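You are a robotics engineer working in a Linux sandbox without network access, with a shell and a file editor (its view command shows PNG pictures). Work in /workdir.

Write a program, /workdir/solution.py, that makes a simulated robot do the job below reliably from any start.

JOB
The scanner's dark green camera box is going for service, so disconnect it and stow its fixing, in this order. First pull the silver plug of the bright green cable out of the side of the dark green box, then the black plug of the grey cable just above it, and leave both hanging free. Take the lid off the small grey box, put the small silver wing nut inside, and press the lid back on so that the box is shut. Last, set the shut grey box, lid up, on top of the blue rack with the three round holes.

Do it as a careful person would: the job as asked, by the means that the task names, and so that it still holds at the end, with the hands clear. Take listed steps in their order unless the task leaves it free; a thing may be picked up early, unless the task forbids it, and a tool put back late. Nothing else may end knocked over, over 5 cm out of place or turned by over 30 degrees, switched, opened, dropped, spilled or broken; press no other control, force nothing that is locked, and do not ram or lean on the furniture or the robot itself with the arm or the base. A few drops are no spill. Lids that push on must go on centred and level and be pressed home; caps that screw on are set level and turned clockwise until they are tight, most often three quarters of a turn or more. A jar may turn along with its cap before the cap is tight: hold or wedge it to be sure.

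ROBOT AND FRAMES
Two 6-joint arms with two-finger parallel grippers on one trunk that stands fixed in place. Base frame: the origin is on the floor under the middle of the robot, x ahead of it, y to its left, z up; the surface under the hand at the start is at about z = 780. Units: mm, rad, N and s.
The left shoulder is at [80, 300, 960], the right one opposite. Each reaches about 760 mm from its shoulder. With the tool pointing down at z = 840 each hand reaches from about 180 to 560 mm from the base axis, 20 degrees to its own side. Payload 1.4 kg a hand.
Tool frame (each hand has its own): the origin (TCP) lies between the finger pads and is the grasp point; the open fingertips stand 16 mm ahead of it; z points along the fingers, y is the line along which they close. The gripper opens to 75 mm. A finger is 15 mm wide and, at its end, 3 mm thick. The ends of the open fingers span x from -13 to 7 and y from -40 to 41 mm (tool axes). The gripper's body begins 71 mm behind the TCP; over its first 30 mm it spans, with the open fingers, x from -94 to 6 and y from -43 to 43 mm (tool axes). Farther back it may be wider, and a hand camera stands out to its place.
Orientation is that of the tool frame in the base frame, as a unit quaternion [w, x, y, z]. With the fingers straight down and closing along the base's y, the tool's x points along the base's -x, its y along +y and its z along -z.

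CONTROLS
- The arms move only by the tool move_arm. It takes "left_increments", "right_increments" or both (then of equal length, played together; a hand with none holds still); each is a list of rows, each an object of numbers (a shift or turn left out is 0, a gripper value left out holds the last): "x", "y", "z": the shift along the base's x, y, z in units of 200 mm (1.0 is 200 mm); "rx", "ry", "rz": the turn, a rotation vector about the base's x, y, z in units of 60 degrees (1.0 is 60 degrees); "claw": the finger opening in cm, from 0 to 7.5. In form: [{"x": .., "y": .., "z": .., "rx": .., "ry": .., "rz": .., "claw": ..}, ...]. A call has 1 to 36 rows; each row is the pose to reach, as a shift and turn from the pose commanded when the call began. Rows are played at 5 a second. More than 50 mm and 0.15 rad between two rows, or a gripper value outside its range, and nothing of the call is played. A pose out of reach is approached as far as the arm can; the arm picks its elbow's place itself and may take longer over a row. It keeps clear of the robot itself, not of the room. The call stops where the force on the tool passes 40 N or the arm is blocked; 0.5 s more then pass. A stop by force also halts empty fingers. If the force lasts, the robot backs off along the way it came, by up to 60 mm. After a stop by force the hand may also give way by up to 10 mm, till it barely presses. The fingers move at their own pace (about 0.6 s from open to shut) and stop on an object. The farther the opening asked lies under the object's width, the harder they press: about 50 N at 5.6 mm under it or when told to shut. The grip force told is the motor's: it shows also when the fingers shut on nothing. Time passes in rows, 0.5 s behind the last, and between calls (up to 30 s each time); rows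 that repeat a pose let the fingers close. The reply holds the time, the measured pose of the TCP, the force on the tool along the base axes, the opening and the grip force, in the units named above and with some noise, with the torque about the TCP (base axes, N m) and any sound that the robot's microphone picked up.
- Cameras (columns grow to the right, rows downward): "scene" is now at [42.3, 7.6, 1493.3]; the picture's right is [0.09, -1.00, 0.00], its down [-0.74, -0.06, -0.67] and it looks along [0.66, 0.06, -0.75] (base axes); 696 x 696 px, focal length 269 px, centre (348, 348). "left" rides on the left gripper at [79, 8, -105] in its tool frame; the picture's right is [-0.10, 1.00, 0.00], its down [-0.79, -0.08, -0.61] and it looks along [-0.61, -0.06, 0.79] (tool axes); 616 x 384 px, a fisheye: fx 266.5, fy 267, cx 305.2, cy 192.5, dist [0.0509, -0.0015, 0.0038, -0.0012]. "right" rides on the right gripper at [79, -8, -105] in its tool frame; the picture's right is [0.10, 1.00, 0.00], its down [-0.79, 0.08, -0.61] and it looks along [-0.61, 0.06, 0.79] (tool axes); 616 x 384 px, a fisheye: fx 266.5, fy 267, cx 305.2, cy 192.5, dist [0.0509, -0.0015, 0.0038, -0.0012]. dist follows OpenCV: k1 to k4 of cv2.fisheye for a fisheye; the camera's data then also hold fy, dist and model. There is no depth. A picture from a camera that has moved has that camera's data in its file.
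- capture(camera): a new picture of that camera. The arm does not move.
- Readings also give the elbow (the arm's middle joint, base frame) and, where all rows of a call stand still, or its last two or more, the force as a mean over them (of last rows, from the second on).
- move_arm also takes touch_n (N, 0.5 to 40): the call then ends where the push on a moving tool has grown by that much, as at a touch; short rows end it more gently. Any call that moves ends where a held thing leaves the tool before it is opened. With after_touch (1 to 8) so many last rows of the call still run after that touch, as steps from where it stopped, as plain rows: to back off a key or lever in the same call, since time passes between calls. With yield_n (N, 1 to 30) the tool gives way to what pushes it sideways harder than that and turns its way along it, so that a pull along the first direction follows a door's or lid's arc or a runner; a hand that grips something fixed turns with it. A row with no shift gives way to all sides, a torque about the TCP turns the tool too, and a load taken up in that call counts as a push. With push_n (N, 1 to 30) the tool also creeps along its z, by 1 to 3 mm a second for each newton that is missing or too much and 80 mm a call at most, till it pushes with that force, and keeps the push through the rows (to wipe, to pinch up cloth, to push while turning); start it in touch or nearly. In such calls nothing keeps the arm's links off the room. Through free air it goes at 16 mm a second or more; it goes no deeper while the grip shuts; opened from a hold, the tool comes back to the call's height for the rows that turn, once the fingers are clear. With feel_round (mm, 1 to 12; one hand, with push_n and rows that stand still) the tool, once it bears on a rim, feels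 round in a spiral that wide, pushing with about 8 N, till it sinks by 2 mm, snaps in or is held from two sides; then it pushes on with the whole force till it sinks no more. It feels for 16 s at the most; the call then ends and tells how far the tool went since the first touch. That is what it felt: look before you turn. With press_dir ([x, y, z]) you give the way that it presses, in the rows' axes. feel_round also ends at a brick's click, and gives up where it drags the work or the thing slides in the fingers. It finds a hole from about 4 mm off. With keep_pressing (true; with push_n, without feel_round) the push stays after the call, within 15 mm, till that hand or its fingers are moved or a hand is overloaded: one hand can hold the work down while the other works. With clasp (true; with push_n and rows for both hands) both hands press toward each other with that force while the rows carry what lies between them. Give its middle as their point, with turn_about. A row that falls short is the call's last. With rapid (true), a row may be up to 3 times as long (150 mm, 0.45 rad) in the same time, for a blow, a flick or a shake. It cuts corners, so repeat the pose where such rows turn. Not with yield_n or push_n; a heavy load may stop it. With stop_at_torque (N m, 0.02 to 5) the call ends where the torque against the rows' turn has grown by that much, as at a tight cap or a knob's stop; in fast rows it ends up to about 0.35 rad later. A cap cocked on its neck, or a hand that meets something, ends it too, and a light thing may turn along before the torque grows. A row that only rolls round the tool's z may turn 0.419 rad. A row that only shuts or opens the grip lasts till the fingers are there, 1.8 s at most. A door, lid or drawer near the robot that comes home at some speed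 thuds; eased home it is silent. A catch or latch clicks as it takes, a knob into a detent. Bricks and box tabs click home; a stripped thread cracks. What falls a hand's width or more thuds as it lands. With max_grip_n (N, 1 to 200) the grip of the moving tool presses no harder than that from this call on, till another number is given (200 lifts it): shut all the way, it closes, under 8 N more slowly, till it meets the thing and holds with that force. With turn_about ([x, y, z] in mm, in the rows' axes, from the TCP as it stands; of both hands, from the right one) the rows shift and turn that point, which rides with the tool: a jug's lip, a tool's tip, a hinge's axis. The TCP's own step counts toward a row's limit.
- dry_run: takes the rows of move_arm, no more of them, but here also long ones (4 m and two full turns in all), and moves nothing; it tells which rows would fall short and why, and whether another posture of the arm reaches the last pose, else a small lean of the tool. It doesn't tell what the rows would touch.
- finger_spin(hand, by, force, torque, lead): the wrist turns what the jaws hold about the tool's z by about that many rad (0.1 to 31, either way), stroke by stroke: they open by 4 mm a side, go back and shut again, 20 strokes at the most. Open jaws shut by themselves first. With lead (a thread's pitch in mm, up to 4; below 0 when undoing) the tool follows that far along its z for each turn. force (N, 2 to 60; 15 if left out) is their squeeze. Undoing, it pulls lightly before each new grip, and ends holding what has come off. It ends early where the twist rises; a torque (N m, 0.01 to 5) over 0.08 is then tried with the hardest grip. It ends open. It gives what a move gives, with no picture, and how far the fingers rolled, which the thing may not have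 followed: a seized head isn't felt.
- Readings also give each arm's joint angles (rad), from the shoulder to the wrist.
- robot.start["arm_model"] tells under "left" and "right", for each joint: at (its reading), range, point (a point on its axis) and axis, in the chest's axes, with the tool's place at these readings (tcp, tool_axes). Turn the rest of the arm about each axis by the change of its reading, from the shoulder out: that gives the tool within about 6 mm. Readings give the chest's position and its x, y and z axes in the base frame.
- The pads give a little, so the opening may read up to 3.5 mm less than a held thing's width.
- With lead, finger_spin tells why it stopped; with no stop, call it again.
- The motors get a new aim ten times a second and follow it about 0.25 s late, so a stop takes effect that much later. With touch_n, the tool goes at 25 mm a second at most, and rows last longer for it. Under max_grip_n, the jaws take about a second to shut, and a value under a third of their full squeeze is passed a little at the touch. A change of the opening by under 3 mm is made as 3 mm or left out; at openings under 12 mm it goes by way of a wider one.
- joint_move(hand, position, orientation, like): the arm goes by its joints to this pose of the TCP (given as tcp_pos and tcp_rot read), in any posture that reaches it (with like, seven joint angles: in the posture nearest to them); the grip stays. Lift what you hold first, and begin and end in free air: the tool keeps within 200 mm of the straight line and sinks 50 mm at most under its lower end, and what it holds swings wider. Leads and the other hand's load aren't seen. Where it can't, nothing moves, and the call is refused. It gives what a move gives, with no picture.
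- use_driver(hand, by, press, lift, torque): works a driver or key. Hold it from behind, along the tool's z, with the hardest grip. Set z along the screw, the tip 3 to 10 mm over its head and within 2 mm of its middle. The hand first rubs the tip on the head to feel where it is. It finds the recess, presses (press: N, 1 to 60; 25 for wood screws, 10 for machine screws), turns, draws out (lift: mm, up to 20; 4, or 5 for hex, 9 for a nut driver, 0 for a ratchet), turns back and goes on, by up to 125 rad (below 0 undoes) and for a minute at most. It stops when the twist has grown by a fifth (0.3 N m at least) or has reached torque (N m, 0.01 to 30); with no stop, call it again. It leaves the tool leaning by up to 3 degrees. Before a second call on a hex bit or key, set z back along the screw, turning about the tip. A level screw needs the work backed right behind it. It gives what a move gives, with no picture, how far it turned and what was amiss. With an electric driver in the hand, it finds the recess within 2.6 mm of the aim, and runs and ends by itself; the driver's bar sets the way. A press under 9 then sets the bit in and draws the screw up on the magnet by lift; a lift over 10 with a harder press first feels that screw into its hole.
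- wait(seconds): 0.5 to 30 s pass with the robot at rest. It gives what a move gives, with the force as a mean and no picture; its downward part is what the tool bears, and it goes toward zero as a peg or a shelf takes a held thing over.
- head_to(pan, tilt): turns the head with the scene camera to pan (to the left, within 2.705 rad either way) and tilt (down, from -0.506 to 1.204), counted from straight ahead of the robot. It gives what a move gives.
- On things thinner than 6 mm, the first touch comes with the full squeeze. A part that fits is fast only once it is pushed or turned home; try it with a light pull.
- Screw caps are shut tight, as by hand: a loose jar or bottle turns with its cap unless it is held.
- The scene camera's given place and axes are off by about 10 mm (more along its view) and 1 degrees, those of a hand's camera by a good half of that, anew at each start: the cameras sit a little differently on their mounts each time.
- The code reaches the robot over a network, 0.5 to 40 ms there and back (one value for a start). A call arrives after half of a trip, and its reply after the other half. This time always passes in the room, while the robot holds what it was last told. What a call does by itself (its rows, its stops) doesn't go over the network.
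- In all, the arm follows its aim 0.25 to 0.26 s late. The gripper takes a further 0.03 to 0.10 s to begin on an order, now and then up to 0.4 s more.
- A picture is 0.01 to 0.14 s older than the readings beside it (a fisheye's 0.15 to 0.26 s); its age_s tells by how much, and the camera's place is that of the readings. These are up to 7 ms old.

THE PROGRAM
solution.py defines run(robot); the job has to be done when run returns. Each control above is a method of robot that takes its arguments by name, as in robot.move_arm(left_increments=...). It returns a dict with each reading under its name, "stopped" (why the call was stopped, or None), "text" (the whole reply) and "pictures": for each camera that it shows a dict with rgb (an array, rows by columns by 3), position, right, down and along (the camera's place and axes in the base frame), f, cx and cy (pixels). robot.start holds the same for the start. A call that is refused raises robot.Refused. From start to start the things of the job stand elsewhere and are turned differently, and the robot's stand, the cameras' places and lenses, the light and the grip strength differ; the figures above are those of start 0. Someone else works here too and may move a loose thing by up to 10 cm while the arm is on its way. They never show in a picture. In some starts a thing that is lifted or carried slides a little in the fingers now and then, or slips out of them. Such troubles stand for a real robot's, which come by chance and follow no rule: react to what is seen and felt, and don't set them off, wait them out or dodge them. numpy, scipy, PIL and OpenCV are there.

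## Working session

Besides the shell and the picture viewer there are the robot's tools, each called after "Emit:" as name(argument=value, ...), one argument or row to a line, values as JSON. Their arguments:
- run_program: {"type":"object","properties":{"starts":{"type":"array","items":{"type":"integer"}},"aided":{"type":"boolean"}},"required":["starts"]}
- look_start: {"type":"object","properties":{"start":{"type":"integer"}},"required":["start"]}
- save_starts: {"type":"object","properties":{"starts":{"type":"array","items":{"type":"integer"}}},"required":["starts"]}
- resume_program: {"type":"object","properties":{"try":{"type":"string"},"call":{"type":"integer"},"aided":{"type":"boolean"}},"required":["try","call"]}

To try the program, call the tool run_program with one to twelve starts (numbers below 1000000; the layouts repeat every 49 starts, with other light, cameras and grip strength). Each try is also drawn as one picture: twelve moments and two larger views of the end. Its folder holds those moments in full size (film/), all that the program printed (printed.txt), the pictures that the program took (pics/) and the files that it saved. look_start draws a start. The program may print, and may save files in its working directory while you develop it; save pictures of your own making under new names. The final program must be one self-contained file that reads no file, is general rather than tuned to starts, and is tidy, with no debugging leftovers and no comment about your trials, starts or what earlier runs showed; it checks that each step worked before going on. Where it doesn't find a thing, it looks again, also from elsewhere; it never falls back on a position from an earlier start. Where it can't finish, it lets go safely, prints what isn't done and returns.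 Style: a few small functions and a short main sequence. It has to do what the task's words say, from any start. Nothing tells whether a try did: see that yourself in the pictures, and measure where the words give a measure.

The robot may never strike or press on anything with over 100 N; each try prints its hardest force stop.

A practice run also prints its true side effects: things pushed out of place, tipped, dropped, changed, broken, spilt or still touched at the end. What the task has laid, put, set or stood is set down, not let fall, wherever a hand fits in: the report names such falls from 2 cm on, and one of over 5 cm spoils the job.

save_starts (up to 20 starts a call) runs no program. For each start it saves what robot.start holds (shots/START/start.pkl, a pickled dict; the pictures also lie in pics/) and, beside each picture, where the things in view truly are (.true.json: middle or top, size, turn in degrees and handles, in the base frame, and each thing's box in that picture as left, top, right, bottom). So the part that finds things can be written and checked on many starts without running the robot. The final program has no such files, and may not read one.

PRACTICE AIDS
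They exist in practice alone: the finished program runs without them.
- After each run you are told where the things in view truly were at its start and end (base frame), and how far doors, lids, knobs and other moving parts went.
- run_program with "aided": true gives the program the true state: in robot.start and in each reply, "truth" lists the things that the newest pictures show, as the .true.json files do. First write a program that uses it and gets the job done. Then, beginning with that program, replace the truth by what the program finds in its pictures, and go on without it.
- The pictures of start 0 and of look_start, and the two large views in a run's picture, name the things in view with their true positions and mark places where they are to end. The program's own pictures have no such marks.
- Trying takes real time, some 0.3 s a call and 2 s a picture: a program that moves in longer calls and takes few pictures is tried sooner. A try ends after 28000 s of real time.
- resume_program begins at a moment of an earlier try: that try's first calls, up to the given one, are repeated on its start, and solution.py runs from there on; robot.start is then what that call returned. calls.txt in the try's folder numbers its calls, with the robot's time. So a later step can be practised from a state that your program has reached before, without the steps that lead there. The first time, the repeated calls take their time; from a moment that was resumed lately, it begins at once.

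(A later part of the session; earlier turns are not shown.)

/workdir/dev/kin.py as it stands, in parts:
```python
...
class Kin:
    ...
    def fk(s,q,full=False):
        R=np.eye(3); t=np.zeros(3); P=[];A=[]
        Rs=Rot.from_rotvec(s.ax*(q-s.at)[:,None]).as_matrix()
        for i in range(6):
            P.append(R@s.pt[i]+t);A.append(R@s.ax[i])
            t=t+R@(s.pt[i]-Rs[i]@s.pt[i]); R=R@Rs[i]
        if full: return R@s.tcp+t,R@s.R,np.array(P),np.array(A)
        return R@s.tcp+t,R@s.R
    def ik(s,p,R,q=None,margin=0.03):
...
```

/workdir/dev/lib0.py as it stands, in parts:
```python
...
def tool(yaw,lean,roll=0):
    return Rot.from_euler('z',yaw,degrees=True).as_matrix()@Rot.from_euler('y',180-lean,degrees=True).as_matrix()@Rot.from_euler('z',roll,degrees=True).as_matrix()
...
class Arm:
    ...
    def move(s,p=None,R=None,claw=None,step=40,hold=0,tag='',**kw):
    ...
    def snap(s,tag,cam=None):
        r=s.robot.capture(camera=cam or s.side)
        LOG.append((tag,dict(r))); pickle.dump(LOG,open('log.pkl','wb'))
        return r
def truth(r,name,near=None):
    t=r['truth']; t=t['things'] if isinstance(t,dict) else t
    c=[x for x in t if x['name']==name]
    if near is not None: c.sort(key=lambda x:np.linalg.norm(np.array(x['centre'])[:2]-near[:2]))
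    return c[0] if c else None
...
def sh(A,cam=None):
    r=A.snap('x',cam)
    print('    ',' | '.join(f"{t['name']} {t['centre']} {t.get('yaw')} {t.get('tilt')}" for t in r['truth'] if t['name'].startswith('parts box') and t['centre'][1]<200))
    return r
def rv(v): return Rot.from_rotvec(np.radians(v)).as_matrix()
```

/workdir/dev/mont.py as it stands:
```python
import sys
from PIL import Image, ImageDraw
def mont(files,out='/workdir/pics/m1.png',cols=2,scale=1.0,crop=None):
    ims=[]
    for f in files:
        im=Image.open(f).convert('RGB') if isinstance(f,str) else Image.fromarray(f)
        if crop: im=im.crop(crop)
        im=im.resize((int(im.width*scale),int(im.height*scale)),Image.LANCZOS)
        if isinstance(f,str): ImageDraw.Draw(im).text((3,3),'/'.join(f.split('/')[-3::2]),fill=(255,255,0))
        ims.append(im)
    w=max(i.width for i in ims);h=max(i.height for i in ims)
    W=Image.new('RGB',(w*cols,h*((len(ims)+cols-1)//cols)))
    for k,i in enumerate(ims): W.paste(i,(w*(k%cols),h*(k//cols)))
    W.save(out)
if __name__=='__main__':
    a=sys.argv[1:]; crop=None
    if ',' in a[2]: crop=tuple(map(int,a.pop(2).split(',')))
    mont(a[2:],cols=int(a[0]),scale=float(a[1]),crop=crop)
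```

View /workdir/pics/m1.png

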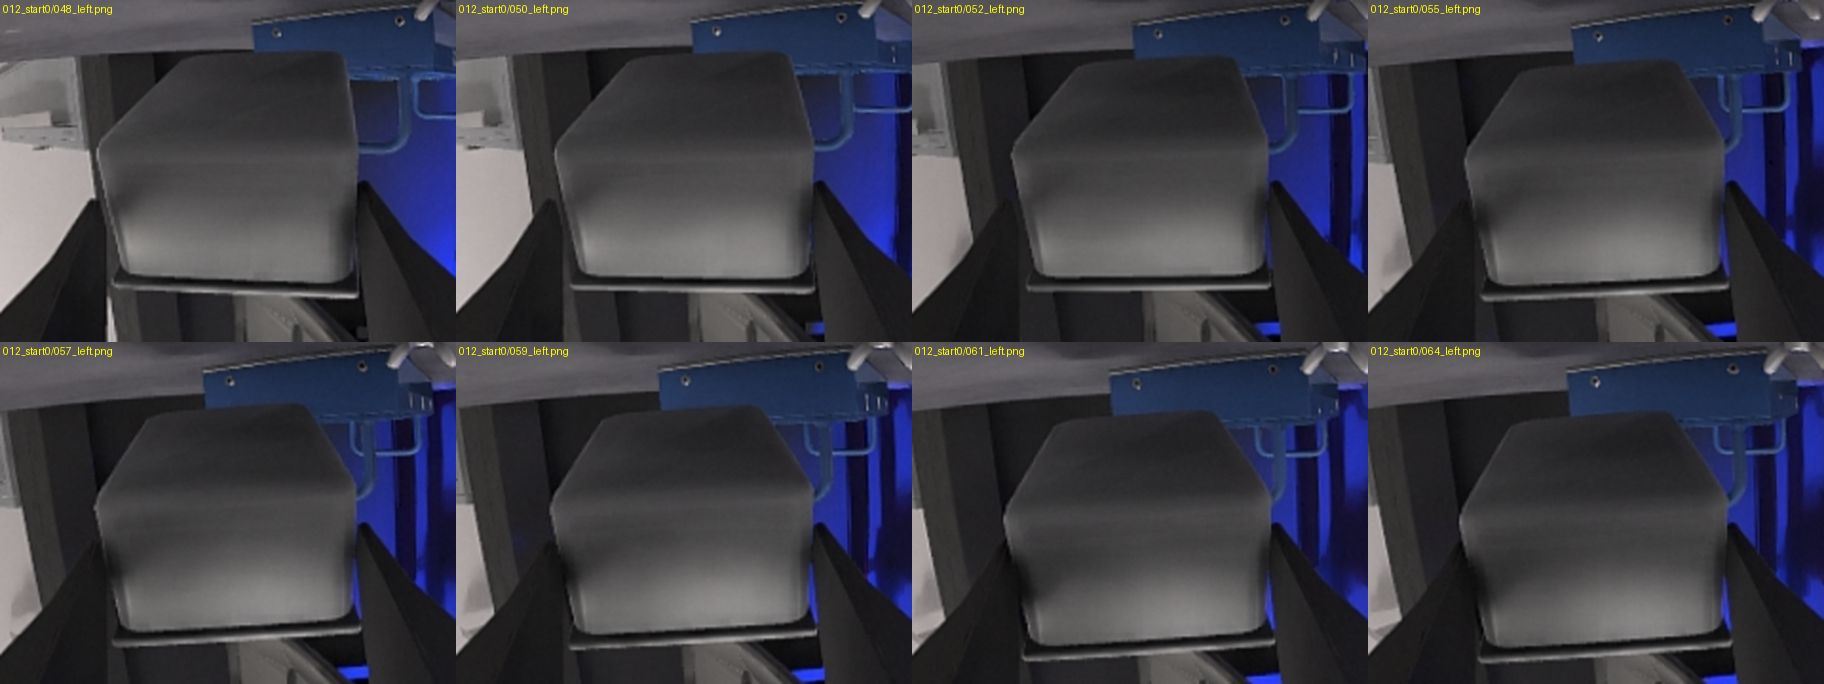

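```bash
cd /workdir; cat > dev/e10.py <<'E'
def run(robot):
    A=Arm(robot,'right'); L=Arm(robot,'left')
    L.cp=np.array([375.5,-20.8,847.7]); 
    L.move(L.cp+L.R[:,2]*6,hold=2); print(L.r['right_tcp_pos']); sh(L)
    L.move(claw=0,hold=2); sh(L)
    L.move(L.cp+[3,25,3],hold=2); sh(L)
    up=-A.R[:,2]
    for i in range(12):
        A.move(A.cp+up*4,hold=2); L.move(L.cp-up*3,hold=2); print('   ',L.r['left_mean force'],L.r['right_mean force'])
        if i%2: sh(L)
    sh(A)
E
cat dev/lib0.py dev/e10.py > solution.py
```

```text
(no output)
```

Emit:
resume_program(
  try="012_start0",
  call=52,
  aided=true,
)

```text
start 0: the program ran to its end; ended at 73 s after 37 calls; force stops 0; side effects: grey box is still touched; grey box/cap is still touched; picture: runs/013_start0/film.png
truly, at the start (base frame, mm): data plug middle [650.0, 276.0, 1226.0], turned -120.0 degrees; trigger plug middle [659.0, 281.0, 1268.0], turned -120.0 degrees; parts box middle [460.0, -152.0, 802.0], turned -90.0 degrees; wing nut middle [542.0, -19.0, 790.0], turned 50.0 degrees; blue component rack middle [733.0, -178.0, 830.0], turned 160.0 degrees; parts box lid middle [460.0, 298.0, 835.0], turned -90.0 degrees; parts box middle [460.0, 298.0, 802.0], turned -90.0 degrees; parts box lid middle [460.0, -152.0, 835.0], turned -90.0 degrees; black scanner lead middle [762.0, 497.0, 937.0]; black link cable middle [707.0, 439.0, 1161.0]; green data cable middle [654.0, 341.0, 1241.0]; camera box data socket middle [679.0, 259.0, 1226.0], slid to -0.0 (shut 0.0, open 0.0)
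truly, at the end (base frame, mm): data plug middle [650.0, 276.0, 1226.0], turned -120.0 degrees; trigger plug middle [659.0, 281.0, 1268.0], turned -120.0 degrees; parts box middle [424.0, -57.0, 846.0], turned -48.0 degrees; wing nut middle [542.0, -19.0, 790.0], turned 50.0 degrees; blue component rack middle [733.0, -178.0, 830.0], turned 160.0 degrees; parts box lid middle [429.0, -60.0, 878.0], turned -48.0 degrees; parts box lid middle [460.0, 298.0, 835.0], turned -90.0 degrees
truly, parts that move: camera box data socket slides from 0 (shut) to 0 (open) mm: -0 at the start, -0 to -0 on the way, -0 at the end
  [-2.18, 0.36, 6.24] [9.87, 4.25, -2.25]
 right t 58.8 cmd [432.9 -53.5 922.6] err [ -6.7   6.1 -24. ] [-0.5  1.1 -2.5] F [ 5.   3.4 -4.7] w 49.1 49.7 None [] []
 left t 60.0 cmd [380.5   3.7 831. ] err [ 7.5 -7.7 16.2] [-3.  -0.5 -2.8] F [-2.   0.   6.2] w 74.1 46.9 None [] []
    [-2.66, -0.48, 6.47] [4.94, 1.52, -4.24]
     parts box [422.0, -52.0, 845.0] -47.0 12 | parts box lid [427.0, -56.0, 877.0] -47.0 12
 right t 60.8 cmd [433.3 -54.3 926.5] err [ -6.9   6.1 -27.9] [-0.6  1.1 -2.6] F [ 5.   2.3 -4.5] w 49.1 49.5 None [] []
 left t 62.0 cmd [380.2   4.2 828.1] err [ 8.2 -9.  18.8] [-3.4 -1.  -2.9] F [-2.2 -1.3  5.4] w 74.1 47.1 None [] []
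    [-2.61, 0.16, 6.91] [9.3, 4.13, -3.96]
 right t 63.1 cmd [433.7 -55.  930.4] err [ -7.4   5.8 -31.4] [-0.7  0.9 -2.9] F [ 9.6  4.  -3.6] w 49.1 49.0 None [] []
 left t 64.3 cmd [379.8   4.8 825.1] err [  9.  -10.   21.5] [-3.8 -1.5 -3.1] F [-3.  -0.9  5.9] w 74.1 46.8 None [] []
    [-2.58, -0.62, 6.69] [10.25, 4.76, -3.99]
     parts box [422.0, -53.0, 845.0] -48.0 11 | parts box lid [427.0, -58.0, 877.0] -48.0 12
 right t 65.5 cmd [434.2 -55.8 934.3] err [ -7.9   5.3 -34. ] [-0.8  0.8 -3. ] F [10.5  5.1 -4.3] w 49.1 49.3 None [] []
 left t 66.6 cmd [379.5   5.4 822.2] err [  9.6 -11.9  25.2] [-4.3 -2.  -3.3] F [-3.2 -0.8  6.8] w 74.1 46.9 None [] []
    [-3.03, -0.64, 7.69] [10.28, 4.75, -4.22]
 right t 67.4 cmd [434.6 -56.5 938.2] err [ -7.9   5.7 -38. ] [-0.9  0.7 -3. ] F [ 9.8  5.  -4. ] w 49.1 49.7 None [] []
 left t 68.5 cmd [379.2   5.9 819.3] err [ 10.9 -12.6  27.7] [-4.7 -2.4 -3.3] F [-2.1 -0.4  6.4] w 74.1 46.8 None [] []
    [-2.56, 0.02, 7.79] [10.08, 4.84, -4.51]
     parts box [423.0, -55.0, 846.0] -48.0 11 | parts box lid [428.0, -60.0, 878.0] -48.0 11
 right t 69.7 cmd [435.1 -57.3 942.1] err [ -8.3   5.7 -41.5] [-0.9  0.6 -3. ] F [ 4.6  1.6 -6.5] w 49.1 48.9 None [] []
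 left t 70.9 cmd [378.8   6.5 816.4] err [ 11.8 -14.1  29.9] [-5.1 -2.8 -3.5] F [-3.1  1.2  8.1] w 74.1 46.9 None [] []
    [-3.43, 0.39, 7.59] [4.75, 1.89, -7.19]
 right t 71.6 cmd [435.5 -58.  946. ] err [ -8.2   6.  -45.2] [-1.   0.4 -3. ] F [ 4.7  1.8 -7.4] w 49.1 49.2 None [] []
 left t 72.8 cmd [378.5   7.1 813.4] err [ 12.7 -14.7  32.1] [-5.5 -3.2 -3.5] F [-2.6 -0.8  6.6] w 74.1 47.3 None [] []
    [-2.41, -0.72, 7.94] [4.9, 2.06, -7.3]
     parts box [424.0, -57.0, 846.0] -48.0 10 | parts box lid [429.0, -60.0, 878.0] -48.0 10
     parts box [424.0, -57.0, 846.0] -48.0 10 | parts box lid [429.0, -60.0, 878.0] -48.0 10
```

```bash
cd /workdir; d=$(ls -d runs/* | tail -1); tail -1 $d/calls.txt; head -30 $d/printed.txt | cut -c1-130; python3 dev/mont.py 3 1 $(ls $d/pics/*_left.png | sed -n '2p;$p') $(ls $d/pics/*_right.png | tail -1)
```

```text
89 72.9 s capture
 left t 44.3 cmd [379.5 -24.7 845.6] err [11.3 10.8  4.4] [-0.2  0.1 -0.1] F [-3.6  6.6  4. ] w 75.0 0.0 None [] []
[432.8, -52.6, 898.9]
     parts box [429.0, -57.0, 846.0] -44.0 12 | parts box lid [434.0, -62.0, 879.0] -44.0 12
 left t 45.6 cmd [379.5 -24.7 845.6] err [11.5 10.4  4.1] [-0.3 -0.  -0. ] F [-3.1  6.1  4.3] w 74.1 47.4 None [] []
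     parts box [430.0, -57.0, 846.0] -44.0 12 | parts box lid [434.0, -62.0, 879.0] -44.0 12
 left t 46.9 cmd [3.825e+02 3.000e-01 8.486e+02] err [ 7.1 -3.3  1.9] [-0.8  0.3 -1.9] F [-0.4 -2.   0.1] w 74.1 47.8 None [] []
     parts box [424.0, -50.0, 847.0] -46.0 12 | parts box lid [429.0, -55.0, 879.0] -46.0 12
 right t 48.0 cmd [430.6 -49.8 903.1] err [-1.2  4.4 -3.4] [-0.1  0.2 -1.8] F [-2.5 -2.5 -4.1] w 49.1 49.9 None [] []
 left t 49.2 cmd [3.822e+02 8.000e-01 8.456e+02] err [ 7.6 -2.   4.9] [-0.9  0.  -1.9] F [ 0.6 -0.7  3.1] w 74.1 46.9 None [] []
    [-0.21, -1.06, 2.59] [-2.34, -3.17, -4.43]
 right t 49.9 cmd [431.1 -50.5 907. ] err [-2.2  5.9 -7. ] [-0.   0.3 -1.8] F [-1.5 -2.8 -4.3] w 49.1 49.5 None [] []
 left t 51.1 cmd [381.8   1.4 842.7] err [ 7.2 -2.4  7.8] [-1.1 -0.  -1.9] F [0.  0.  4.7] w 74.1 46.8 None [] []
    [-0.78, -0.05, 4.84] [-6.45, -4.82, -5.61]
     parts box [425.0, -47.0, 847.0] -46.0 12 | parts box lid [429.0, -52.0, 879.0] -46.0 12
 right t 52.3 cmd [431.5 -51.3 910.9] err [ -3.4   7.2 -10.9] [ 0.   0.5 -1.9] F [11.7  6.3 -0.9] w 49.1 50.1 None [] []
 left t 53.4 cmd [381.5   2.  839.8] err [ 6.1 -3.4  9. ] [-1.8  0.2 -2.3] F [-1.3  0.6  4.4] w 74.1 47.0 None [] []
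    [-2.28, -0.07, 4.73] [8.35, 3.42, -2.1]
 right t 54.2 cmd [432.  -52.  914.8] err [ -5.1   6.8 -16.3] [-0.1  1.  -2.1] F [ 8.   3.4 -2.4] w 49.1 50.0 None [] []
 left t 55.3 cmd [381.2   2.5 836.9] err [ 6.7 -4.3 11.6] [-2.1 -0.1 -2.3] F [-2.4  0.   5.9] w 74.1 47.2 None [] []
    [-1.97, -0.1, 6.18] [8.0, 3.31, -1.64]
     parts box [422.0, -49.0, 845.0] -47.0 12 | parts box lid [428.0, -54.0, 877.0] -47.0 12
 right t 56.5 cmd [432.4 -52.8 918.7] err [ -6.6   6.1 -20.3] [-0.3  1.3 -2.6] F [ 9.7  3.9 -1.7] w 49.1 49.2 None [] []
 left t 57.7 cmd [380.8   3.1 833.9] err [ 6.7 -6.4 13.7] [-2.6 -0.2 -2.7] F [-2.7  0.9  6.6] w 74.1 46.5 None [] []
    [-2.18, 0.36, 6.24] [9.87, 4.25, -2.25]
 right t 58.8 cmd [432.9 -53.5 922.6] err [ -6.7   6.1 -24. ] [-0.5  1.1 -2.5] F [ 5.   3.4 -4.7] w 49.1 49.7 None [] []
 left t 60.0 cmd [380.5   3.7 831. ] err [ 7.5 -7.7 16.2] [-3.  -0.5 -2.8] F [-2.   0.   6.2] w 74.1 46.9 None [] []
    [-2.66, -0.48, 6.47] [4.94, 1.52, -4.24]
     parts box [422.0, -52.0, 845.0] -47.0 12 | parts box lid [427.0, -56.0, 877.0] -47.0 12
 right t 60.8 cmd [433.3 -54.3 926.5] err [ -6.9   6.1 -27.9] [-0.6  1.1 -2.6] F [ 5.   2.3 -4.5] w 49.1 49.5 None [] []
 left t 62.0 cmd [380.2   4.2 828.1] err [ 8.2 -9.  18.8] [-3.4 -1.  -2.9] F [-2.2 -1.3  5.4] w 74.1 47.1 None [] []
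```

View /workdir/pics/m1.png

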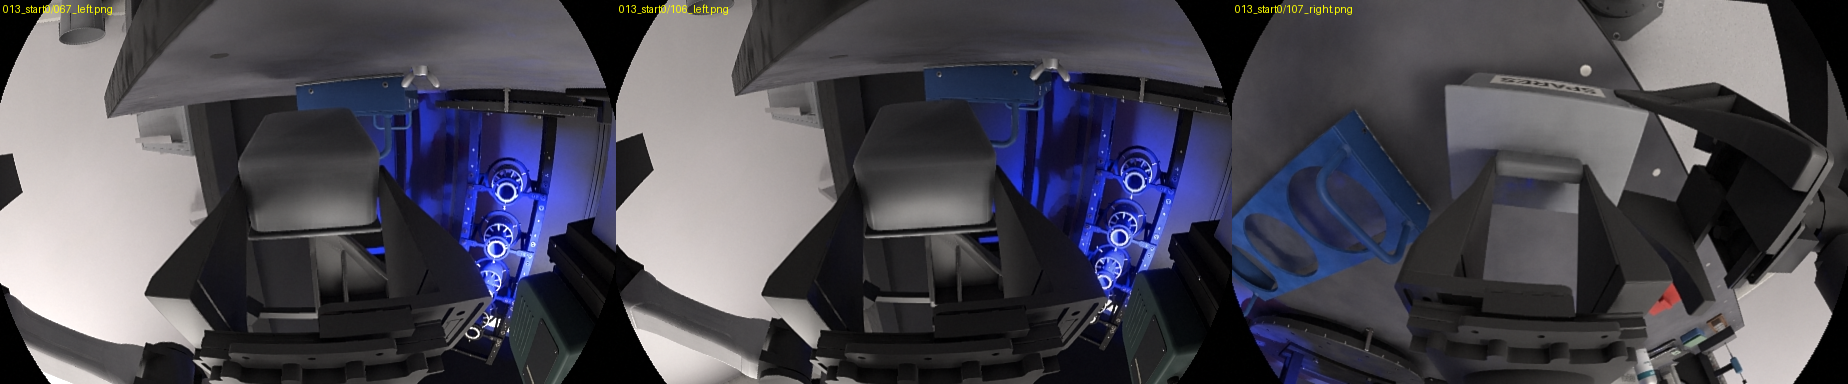

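```bash
cd /workdir; cat >> dev/lib0.py <<'E'
def notes(r):
    return [l for l in r['text'].split('\n') if l.split(':')[0] not in r]
E
cat > dev/e10.py <<'E'
def run(robot):
    A=Arm(robot,'right'); L=Arm(robot,'left')
    up=-A.R[:,2]
    for d in (4,10,15,20,25,30):
        row=lambda v:dict(zip('xyz',map(float,v/200)))
        r=robot.move_arm(right_increments=[row(up*d*(i+1)/10) for i in range(10)],left_increments=[row(-up*d*(i+1)/10) for i in range(10)])
        print(d,r['clock'],r['right_tcp_pos'],r['left_tcp_pos'],r['right_contact_force'],r['left_contact_force'],notes(r),[k for k in r if k not in robot.start])
        r=robot.wait(seconds=2)
        print('  ',r['clock'],r['right_tcp_pos'],r['left_tcp_pos'],r['right_contact_force'],r['left_contact_force'],notes(r))
        sh(L)
        if r['right_tcp_pos'][2]-r['left_tcp_pos'][2]>70: break
    sh(A)
E
cat dev/lib0.py dev/e10.py > solution.py
```

```text
(no output)
```

Emit:
resume_program(
  try="013_start0",
  call=89,
  aided=true,
)

```text
start 0: the program ran to its end; ended at 82 s after 7 calls; force stops 0; side effects: grey box is still touched; grey box/cap is still touched; picture: runs/014_start0/film.png
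truly, at the start (base frame, mm): data plug middle [650.0, 276.0, 1226.0], turned -120.0 degrees; trigger plug middle [659.0, 281.0, 1268.0], turned -120.0 degrees; parts box middle [460.0, -152.0, 802.0], turned -90.0 degrees; wing nut middle [542.0, -19.0, 790.0], turned 50.0 degrees; blue component rack middle [733.0, -178.0, 830.0], turned 160.0 degrees; parts box lid middle [460.0, 298.0, 835.0], turned -90.0 degrees; parts box middle [460.0, 298.0, 802.0], turned -90.0 degrees; parts box lid middle [460.0, -152.0, 835.0], turned -90.0 degrees; black scanner lead middle [762.0, 497.0, 937.0]; black link cable middle [707.0, 439.0, 1161.0]; green data cable middle [654.0, 341.0, 1241.0]; camera box data socket middle [679.0, 259.0, 1226.0], slid to -0.0 (shut 0.0, open 0.0)
truly, at the end (base frame, mm): data plug middle [650.0, 276.0, 1226.0], turned -120.0 degrees; trigger plug middle [659.0, 281.0, 1268.0], turned -120.0 degrees; parts box middle [417.0, -50.0, 815.0], turned -48.0 degrees; wing nut middle [542.0, -19.0, 790.0], turned 50.0 degrees; blue component rack middle [733.0, -178.0, 830.0], turned 160.0 degrees; parts box lid middle [413.0, -48.0, 897.0], turned -46.0 degrees; parts box lid middle [460.0, 298.0, 835.0], turned -90.0 degrees
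truly, parts that move: camera box data socket slides from 0 (shut) to 0 (open) mm: -0 at the start, -0 to -0 on the way, -0 at the end
4 75.4 [427.3, -53.2, 901.9] [392.0, -8.9, 845.3] [4.3, 2.0, -7.6] [-2.7, -0.2, 7.8] [] ["left joints allow a turn about the tool's z of", "right joints allow a turn about the tool's z of"]
   78.0 [427.3, -53.3, 902.2] [392.0, -8.9, 845.4] [5.5, 0.4, -8.0] [-2.5, -0.2, 7.2] []
     parts box [425.0, -58.0, 847.0] -48.0 9 | parts box lid [429.0, -61.0, 879.0] -48.0 9
10 79.2 [427.5, -53.4, 903.2] [392.5, -9.2, 845.4] [8.0, 3.2, -7.8] [-1.8, -0.3, 7.3] [] ['right hand out of reach, approached as far as the arm can', "left joints allow a turn about the tool's z of", "right joints allow a turn about the tool's z of"]
   81.7 [413.7, -42.6, 919.3] [383.8, -1.3, 819.3] [0.2, 1.1, -4.3] [-0.6, 0.0, 0.8] []
     parts box [417.0, -50.0, 815.0] -48.0 13 | parts box lid [413.0, -48.0, 897.0] -46.0 14
     parts box [417.0, -50.0, 815.0] -48.0 13 | parts box lid [413.0, -48.0, 897.0] -46.0 14
```

```bash
cd /workdir; d=$(ls -d runs/* | tail -1); tail -1 $d/calls.txt; python3 dev/mont.py 2 1.2 $(ls $d/pics/*_left.png | tail -1) $(ls $d/pics/*_right.png | tail -1)
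```

```text
96 81.8 s capture
```

View /workdir/pics/m1.png

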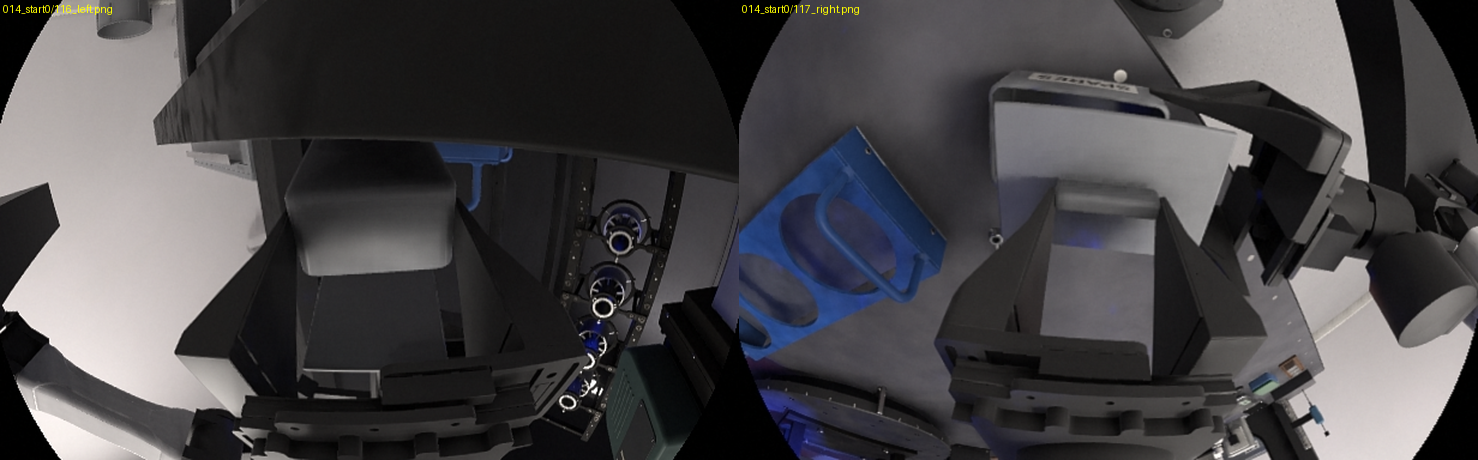

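```bash
cd /workdir; cat > dev/e11.py <<'E'
import sys; sys.path.insert(0,'/workdir/dev')
from kin import Kin
def run(robot):
    A=Arm(robot,'right'); L=Arm(robot,'left'); D=[]
    rng=np.random.default_rng(0)
    def mv(a,*x,**k):
        r=a.move(*x,**k); D.append((a.side,a.cp.copy(),a.cR.copy(),{k:v for k,v in r.items() if k not in('pictures','truth')})); pickle.dump(D,open('moves.pkl','wb'))
    tr={n:truth(robot.start,n) for n in('wing nut','blue component rack','data plug')}
    for a,s in ((A,-1),(L,1)):
        mv(a,a.cp+[0,0,30]); mv(a,[330,s*300,1000],tool(0,30)); mv(a,[150,s*560,1000],tool(70*s,30))
    robot.head_to(pan=0,tilt=0.8); A.snap('survey','scene')
    mv(A,[330,-300,1000],tool(0,30))
    c=np.array(tr['blue component rack']['centre']); y=np.degrees(np.arctan2(c[1]+300,c[0]-60)); d=np.array([np.cos(np.radians(y)),np.sin(np.radians(y)),0])
    for r_,z,l in ((480,1020,20),(550,960,30)):
        mv(A,np.array([60,-300,z])+d*r_,tool(y,l)); A.snap('rack')
    p0=np.array([450,-200,960.])
    for i in range(40):
        s=(30,8,3,3)[i%4]
        mv(A,(p0 if i%4==0 else A.cp)+rng.normal(0,s,3)*[1,1,.6],rv(rng.normal(0,s/6,3))@(tool(15,30) if i%4==0 else A.cR),hold=2,step=20)
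    mv(A,[250,-450,1000],tool(-40,30))
    c=np.array(tr['wing nut']['centre']); y=np.degrees(np.arctan2(c[1]-300,c[0]-60))
    mv(L,[330,300,1000],tool(0,30))
    for h in (110,60,35):
        mv(L,c+[0,0,h],tool(y,30)); L.snap('nut')
    mv(L,[380,200,1000],tool(0,40))
    p=np.array(tr['data plug']['centre']); R=tool(25,90,-90)
    mv(L,p+[-200,-60,-20],R); L.snap('plug')
    for o in ([-120,-150,30],[-150,20,30],[-100,-50,60],[-100,-50,-30]):
        mv(L,p+o,R); L.snap('plug')
E
cat dev/lib0.py dev/e11.py > solution.py
```

```text
(no output)
```

Emit:
run_program(
  starts=[0,4],
  aided=true,
)

```text
start 0: the program ran to its end; ended at 89 s after 72 calls; force stops 0; side effects: none; picture: runs/015_start0/film.png
truly, at the start (base frame, mm): data plug middle [650.0, 276.0, 1226.0], turned -120.0 degrees; trigger plug middle [659.0, 281.0, 1268.0], turned -120.0 degrees; parts box middle [460.0, -152.0, 802.0], turned -90.0 degrees; wing nut middle [542.0, -19.0, 790.0], turned 50.0 degrees; blue component rack middle [733.0, -178.0, 830.0], turned 160.0 degrees; parts box lid middle [460.0, 298.0, 835.0], turned -90.0 degrees; parts box middle [460.0, 298.0, 802.0], turned -90.0 degrees; parts box lid middle [460.0, -152.0, 835.0], turned -90.0 degrees; black scanner lead middle [762.0, 497.0, 937.0]; black link cable middle [707.0, 439.0, 1161.0]; green data cable middle [654.0, 341.0, 1241.0]; camera box data socket middle [679.0, 259.0, 1226.0], slid to -0.0 (shut 0.0, open 0.0)
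truly, at the end (base frame, mm): data plug middle [650.0, 276.0, 1226.0], turned -120.0 degrees; trigger plug middle [659.0, 281.0, 1268.0], turned -120.0 degrees; parts box middle [460.0, -152.0, 802.0], turned -90.0 degrees; wing nut middle [542.0, -19.0, 790.0], turned 50.0 degrees; blue component rack middle [733.0, -178.0, 830.0], turned 160.0 degrees; camera box data socket middle [679.0, 259.0, 1226.0], slid to -0.0 (shut 0.0, open 0.0); camera box trigger socket middle [687.0, 265.0, 1268.0], slid to 0.0 (shut 0.0, open 0.0); green data cable middle [654.0, 341.0, 1241.0]; grey trigger cable middle [654.0, 332.0, 1270.0]; black link cable middle [707.0, 439.0, 1161.0]; scanner box middle [805.0, 292.0, 1230.0], turned -120.0 degrees; parts box lid middle [460.0, 298.0, 835.0], turned -90.0 degrees; parts box lid middle [460.0, -152.0, 835.0], turned -90.0 degrees; parts box middle [460.0, 298.0, 802.0], turned -90.0 degrees; black scanner lead middle [762.0, 497.0, 937.0]
truly, parts that move: camera box data socket slides from 0 (shut) to 0 (open) mm: -0 at the start, -0 to -0 on the way, -0 at the end; camera box trigger socket slides from 0 (shut) to 0 (open) mm: 0 at the start, 0 to 0 on the way, 0 at the end
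0.1 -6.7] [-0.5  1.   0.2] F [4.5 2.  0.3] w 75.0 0.0 None [] []
 right t 56.9 cmd [ 503.7 -176.8  973.2] err [-0.5  1.9 -4.6] [-0.4  0.8 -0. ] F [5.1 2.5 2.4] w 75.0 0.0 None [] []
 right t 58.0 cmd [ 502.3 -172.7  973.9] err [-0.7 -0.7 -5.3] [-0.2  0.8  0.2] F [4.8 0.6 2.4] w 75.0 0.1 None [] []
 right t 59.4 cmd [ 482.6 -201.5  954.9] err [ 0.6 -1.  -3.6] [-0.8  0.5  0.1] F [5.2 1.1 0.7] w 75.0 0.2 None [] []
 right t 60.5 cmd [ 478.8 -196.8  951.7] err [-0.6 -2.3 -4. ] [ 0.   0.9 -0.3] F [ 2.7 -0.6 -0.2] w 75.0 0.1 None [] []
 right t 61.7 cmd [ 481.2 -198.3  952. ] err [-2.5 -1.3 -4.2] [ 0.1  0.9 -0.3] F [-1.8 -0.3 -1. ] w 75.0 0.0 None [] []
 right t 62.8 cmd [ 481.6 -191.3  950.6] err [-2.2 -2.1 -1.7] [-0.1  0.4  0. ] F [-0.9 -1.2 -0.4] w 75.0 0.0 None [] []
 right t 64.4 cmd [ 449.8 -216.8  944.4] err [ 3.2  1.6 -1.5] [-0.5 -0.4  0.2] F [ 4.2  0.5 -0.8] w 75.0 0.0 None [] []
 right t 65.5 cmd [ 444.6 -211.4  942. ] err [ 2.1  0.8 -1.9] [-0.4 -0.1  0. ] F [4.2 0.9 0.6] w 75.0 0.0 None [] []
 right t 66.7 cmd [ 443.2 -214.4  940.7] err [ 0.5  1.9 -2.1] [ 0.1 -0.1 -0. ] F [0.1 0.2 0.2] w 75.0 0.0 None [] []
 right t 67.8 cmd [ 439.4 -218.   937.5] err [-1.   2.  -3.2] [0.2 0.8 0.2] F [3.7 1.5 0.9] w 75.0 0.1 None [] []
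 right t 70.0 cmd [ 250. -450. 1000.] err [-0.8  0.9 -5.3] [0.7 0.4 0.1] F [-0.2 -0.1 -3.6] w 75.0 0.1 None [] []
 left t 72.7 cmd [ 330.  300. 1000.] err [-1.6  1.9 -2.7] [0.1 0.3 0.3] F [-2.8  0.1 -3.8] w 75.0 0.0 None [] []
 left t 75.4 cmd [542. -19. 900.] err [2.7 0.7 6.1] [ 0.1 -0.6  0.7] F [-10.1   6.5  -2.1] w 75.0 0.0 None [] []
 left t 76.4 cmd [542. -19. 850.] err [2.5 0.6 7.4] [-0.1 -0.8  0.6] F [ 0.  -0.1  1.8] w 75.0 0.1 None [] []
 left t 77.2 cmd [542. -19. 825.] err [ 3.8 -0.6  9.1] [-0.1 -0.9  0.6] F [ 3.5 -1.4  1.6] w 75.0 0.0 None [] []
 left t 79.6 cmd [ 380.  200. 1000.] err [ 0.5 -1.2  1.6] [-0.2 -0.5 -0.8] F [ 0.6 -1.  -0.8] w 75.0 0.1 None [] []
 left t 83.4 cmd [ 450.  216. 1206.] err [-0.8  1.9 -5.7] [0.5 1.  0. ] F [-4.3  2.2 -3.4] w 75.0 0.0 None [] []
 left t 84.8 cmd [ 530.  126. 1256.] err [-1.5  1.5  0. ] [ 0.   0.1 -0.1] F [-5.1  4.5 -5.5] w 75.0 0.1 None [] []
 left t 86.4 cmd [ 500.  296. 1256.] err [ 1.7 -0.8  2. ] [ 0.2 -0.3  0.2] F [ 4.1 -1.1  2.8] w 75.0 0.0 None [] []
 left t 87.6 cmd [ 550.  226. 1286.] err [-2.1  0.3  0.4] [ 0.2 -0.  -0.1] F [-5.9  3.  -5.2] w 75.0 0.0 None [] []
 left t 88.8 cmd [ 550.  226. 1196.] err [ 2.5 -0.4  0.5] [ 0.3  0.5 -0.1] F [ 3.4 -0.3  1.8] w 75.0 0.1 None [] []

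start 4: the program ran to its end; ended at 84 s after 72 calls; force stops 0; side effects: none; picture: runs/015_start4/film.png
truly, at the start (base frame, mm): data plug middle [650.0, 276.0, 1226.0], turned -120.0 degrees; trigger plug middle [659.0, 281.0, 1268.0], turned -120.0 degrees; parts box middle [460.0, 32.0, 802.0], turned -90.0 degrees; wing nut middle [447.0, 193.0, 790.0], turned 170.0 degrees; blue component rack middle [667.0, -184.0, 830.0], turned -14.0 degrees; parts box lid middle [460.0, 482.0, 835.0], turned -90.0 degrees; parts box middle [460.0, 482.0, 802.0], turned -90.0 degrees; parts box lid middle [460.0, 32.0, 835.0], turned -90.0 degrees; black scanner lead middle [762.0, 497.0, 937.0]; black link cable middle [707.0, 439.0, 1161.0]; green data cable middle [654.0, 341.0, 1241.0]; camera box data socket middle [679.0, 259.0, 1226.0], slid to -0.0 (shut 0.0, open 0.0)
truly, at the end (base frame, mm): data plug middle [650.0, 276.0, 1226.0], turned -120.0 degrees; trigger plug middle [659.0, 281.0, 1268.0], turned -120.0 degrees; parts box middle [460.0, 32.0, 802.0], turned -90.0 degrees; wing nut middle [447.0, 193.0, 790.0], turned 170.0 degrees; blue component rack middle [667.0, -184.0, 830.0], turned -14.0 degrees; camera box data socket middle [679.0, 259.0, 1226.0], slid to -0.0 (shut 0.0, open 0.0); camera box trigger socket middle [687.0, 265.0, 1268.0], slid to 0.0 (shut 0.0, open 0.0); green data cable middle [654.0, 341.0, 1241.0]; grey trigger cable middle [654.0, 332.0, 1270.0]; black link cable middle [707.0, 439.0, 1161.0]; scanner box middle [805.0, 292.0, 1230.0], turned -120.0 degrees; parts box lid middle [460.0, 32.0, 835.0], turned -90.0 degrees; black scanner lead middle [762.0, 497.0, 937.0]
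truly, parts that move: camera box data socket slides from 0 (shut) to 0 (open) mm: -0 at the start, -0 to -0 on the way, -0 at the end; camera box trigger socket slides from 0 (shut) to 0 (open) mm: 0 at the start, 0 to 0 on the way, 0 at the end
. -5.] [-0.7  0.8  0.1] F [4.6 0.4 2. ] w 75.1 0.2 None [] []
 right t 55.5 cmd [ 503.7 -176.8  973.2] err [-1.5  1.5 -4.8] [-0.4  0.7 -0.3] F [4.8 1.8 1. ] w 75.1 0.0 None [] []
 right t 56.6 cmd [ 502.3 -172.7  973.9] err [ 0.  -0.9 -4.8] [-0.2  0.6  0.1] F [4.4 0.6 0.1] w 75.1 0.1 None [] []
 right t 57.9 cmd [ 482.6 -201.5  954.9] err [ 1.7  0.4 -1.3] [-0.7  0.3  0.2] F [4.8 0.8 0.2] w 75.1 0.1 None [] []
 right t 59.0 cmd [ 478.8 -196.8  951.7] err [ 0.1 -0.2 -3. ] [ 0.2  0.6 -0.1] F [4.8 0.1 0. ] w 75.1 0.0 None [] []
 right t 60.1 cmd [ 481.2 -198.3  952. ] err [-1.4  0.4 -3.1] [0.1 0.6 0.1] F [-0.5 -1.  -1.2] w 75.1 0.0 None [] []
 right t 61.3 cmd [ 481.6 -191.3  950.6] err [-3.3 -1.2 -1.8] [-0.3  0.7  0. ] F [-1.5 -0.3 -0.9] w 75.1 0.1 None [] []
 right t 62.8 cmd [ 449.8 -216.8  944.4] err [ 2.1  1.5 -1.8] [-0.4 -0.1  0.3] F [ 1.9 -0.2  0.3] w 75.1 0.1 None [] []
 right t 63.9 cmd [ 444.6 -211.4  942. ] err [-0.1  0.1 -2.9] [-0.5  0.2  0.3] F [ 0.2  0.3 -0.5] w 75.1 0.1 None [] []
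 right t 65.0 cmd [ 443.2 -214.4  940.7] err [ 1.6  1.  -1.6] [ 0.  -0.4 -0.2] F [ 1.2  0.8 -0.1] w 75.1 0.0 None [] []
 right t 66.1 cmd [ 439.4 -218.   937.5] err [ 0.5  1.8 -1.8] [0.1 0.3 0.1] F [2.6 0.6 0.5] w 75.1 0.0 None [] []
 right t 68.2 cmd [ 250. -450. 1000.] err [ 2.4  0.6 -1.8] [ 0.4  0.1 -0.4] F [-0.7  2.  -3.8] w 75.1 0.1 None [] []
 left t 70.8 cmd [ 330.  300. 1000.] err [-4.7  1.9 -4.7] [0.  0.9 0.4] F [-3.7 -0.4 -3.8] w 75.1 0.1 None [] []
 left t 72.3 cmd [447. 193. 900.] err [-4.1  4.2 -0.5] [-0.1  0.3  0.5] F [-6.   1.7 -1.6] w 75.1 0.1 None [] []
 left t 73.3 cmd [447. 193. 850.] err [1.9 0.  4.2] [-0.3 -0.4  0.3] F [1.4 0.  3.1] w 75.1 0.1 None [] []
 left t 74.0 cmd [447. 193. 825.] err [ 2.  -0.1  3.3] [-0.3 -0.3  0.3] F [ 1.8 -0.5  0.6] w 75.1 0.1 None [] []
 left t 75.5 cmd [ 380.  200. 1000.] err [-1.3 -0.4 -4.6] [ 0.2  0.4 -0.4] F [-1.1  1.5 -3.5] w 75.1 0.1 None [] []
 left t 79.2 cmd [ 450.  216. 1206.] err [ 0.3  1.  -6.4] [ 0.7  1.1 -0.3] F [-2.6  2.4 -2.4] w 75.1 0.1 None [] []
 left t 80.6 cmd [ 530.  126. 1256.] err [-2.8  1.7 -0.8] [-0.1 -0.  -0.3] F [-4.   3.5 -4.4] w 75.1 0.0 None [] []
 left t 82.1 cmd [ 500.  296. 1256.] err [-0.2 -0.3  1.3] [ 0.6 -0.3  0.3] F [ 3.1 -2.   4.3] w 75.1 0.1 None [] []
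 left t 83.2 cmd [ 550.  226. 1286.] err [-3.9  1.6 -1.3] [ 0.2 -0.3 -0. ] F [-4.7  2.4 -4.3] w 75.1 0.2 None [] []
 left t 84.3 cmd [ 550.  226. 1196.] err [ 0.9 -1.3  0.5] [ 0.3  0.1 -0.1] F [ 2.1 -0.8  3.5] w 75.1 0.1 None [] []
```

```bash
cd /workdir/dev; cat > id.py <<'E'
from kin import *
import glob
np.set_printoptions(suppress=True,linewidth=150)
def q2R(q): return Rot.from_quat(np.r_[q[1:],q[0]]).as_matrix()
for d in sorted(glob.glob('../runs/*'))[-2:]:
  s=pickle.load(open(f"../shots/{d.split('start')[1]}/start.pkl",'rb'))
  for side in ('right','left'):
    K=Kin(s['arm_model'][side],np.array(s['chest position'])); X=[];T=[];DQ=[];FE=[];ql=K.at
    for sd,cp,cR,r in pickle.load(open(d+'/moves.pkl','rb')):
        if sd!=side: continue
        q=np.array(r[side+'_joint angles'])[[0,1,3,4,5,6]]
        p,R,P,A=K.fk(q,True); FE.append(np.r_[p-r[side+'_tcp_pos'],np.degrees(Rot.from_matrix(R@q2R(r[side+'_tcp_rot']).T).as_rotvec())])
        q,_=K.ik(np.array(r[side+'_tcp_pos']),q2R(r[side+'_tcp_rot']),q+.01,0)
        qc,ok=K.ik(cp,cR,q+.01,0)
        J=np.vstack([np.cross(A,p-P).T/1000,A.T])
        if ok: X.append(qc-q); T.append(-J.T@np.r_[r[side+'_contact_force'],r[side+'_ft_torque']]); DQ.append(q-ql)
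        ql=q
    X,T,DQ,FE=map(np.array,(X,T,DQ,FE))
    print(d,side,'fk err',FE.mean(0).round(2),FE.std(0).round(2))
    if side=='left': continue
    for j in range(6):
        k,b=np.polyfit(X[:,j],T[:,j],1); up=DQ[:,j]>.004; dn=DQ[:,j]<-.004
        print(j,'K %.1f b %.2f res %.2f'%(k,b,np.std(T[:,j]-k*X[:,j])),'lag up %.4f+-%.4f dn %.4f+-%.4f'%(X[up,j].mean(),X[up,j].std(),X[dn,j].mean(),X[dn,j].std()),'stuck',np.round([X[~up&~dn,j].min(),X[~up&~dn,j].max()],4) if (~up&~dn).any() else '')
E
python3 id.py
```

```text
../runs/015_start0 right fk err [ 0.03  0.14 -0.13 -0.    0.01  0.  ] [0.19 0.32 0.32 0.06 0.07 0.07]
0 K 28.5 b 0.05 res 0.23 lag up 0.0021+-0.0031 dn -0.0013+-0.0037 stuck [-0.0059  0.0054]
1 K -26.1 b -0.14 res 0.45 lag up 0.0098+-0.0105 dn -0.0099+-0.0089 stuck [-0.0152  0.0144]
2 K 121.0 b 0.43 res 0.67 lag up 0.0031+-0.0082 dn -0.0105+-0.0061 stuck [-0.0073  0.0111]
3 K -65.6 b 0.15 res 0.84 lag up 0.0066+-0.0060 dn -0.0071+-0.0042 stuck [-0.019   0.0057]
4 K 0.0 b -0.02 res 0.10 lag up 0.0056+-0.0047 dn -0.0041+-0.0040 stuck [-0.0078  0.0094]
5 K 2.4 b 0.01 res 0.05 lag up 0.0023+-0.0052 dn -0.0014+-0.0043 stuck [-0.0061  0.0052]
../runs/015_start0 left fk err [ 0.03  0.15 -0.02  0.   -0.02  0.01] [0.22 0.29 0.43 0.07 0.09 0.09]
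../runs/015_start4 right fk err [ 0.01  0.12 -0.06 -0.01 -0.01 -0.01] [0.25 0.26 0.29 0.05 0.07 0.06]
0 K 32.0 b 0.08 res 0.28 lag up 0.0024+-0.0015 dn -0.0048+-0.0022 stuck [-0.0065  0.0046]
1 K -28.0 b -0.19 res 0.38 lag up 0.0125+-0.0040 dn -0.0108+-0.0051 stuck [-0.0169  0.0126]
2 K 107.3 b 0.30 res 0.69 lag up 0.0030+-0.0074 dn -0.0122+-0.0049 stuck [-0.0149  0.0082]
3 K -63.3 b 0.19 res 0.75 lag up 0.0054+-0.0040 dn -0.0022+-0.0042 stuck [-0.0111  0.0172]
4 K -0.3 b -0.02 res 0.13 lag up 0.0040+-0.0032 dn -0.0053+-0.0036 stuck [-0.0091  0.0089]
5 K 7.5 b 0.02 res 0.04 lag up 0.0035+-0.0041 dn -0.0042+-0.0037 stuck [-0.0079  0.0077]
../runs/015_start4 left fk err [-0.04  0.13  0.05 -0.   -0.03 -0.02] [0.17 0.31 0.3  0.05 0.07 0.06]
```

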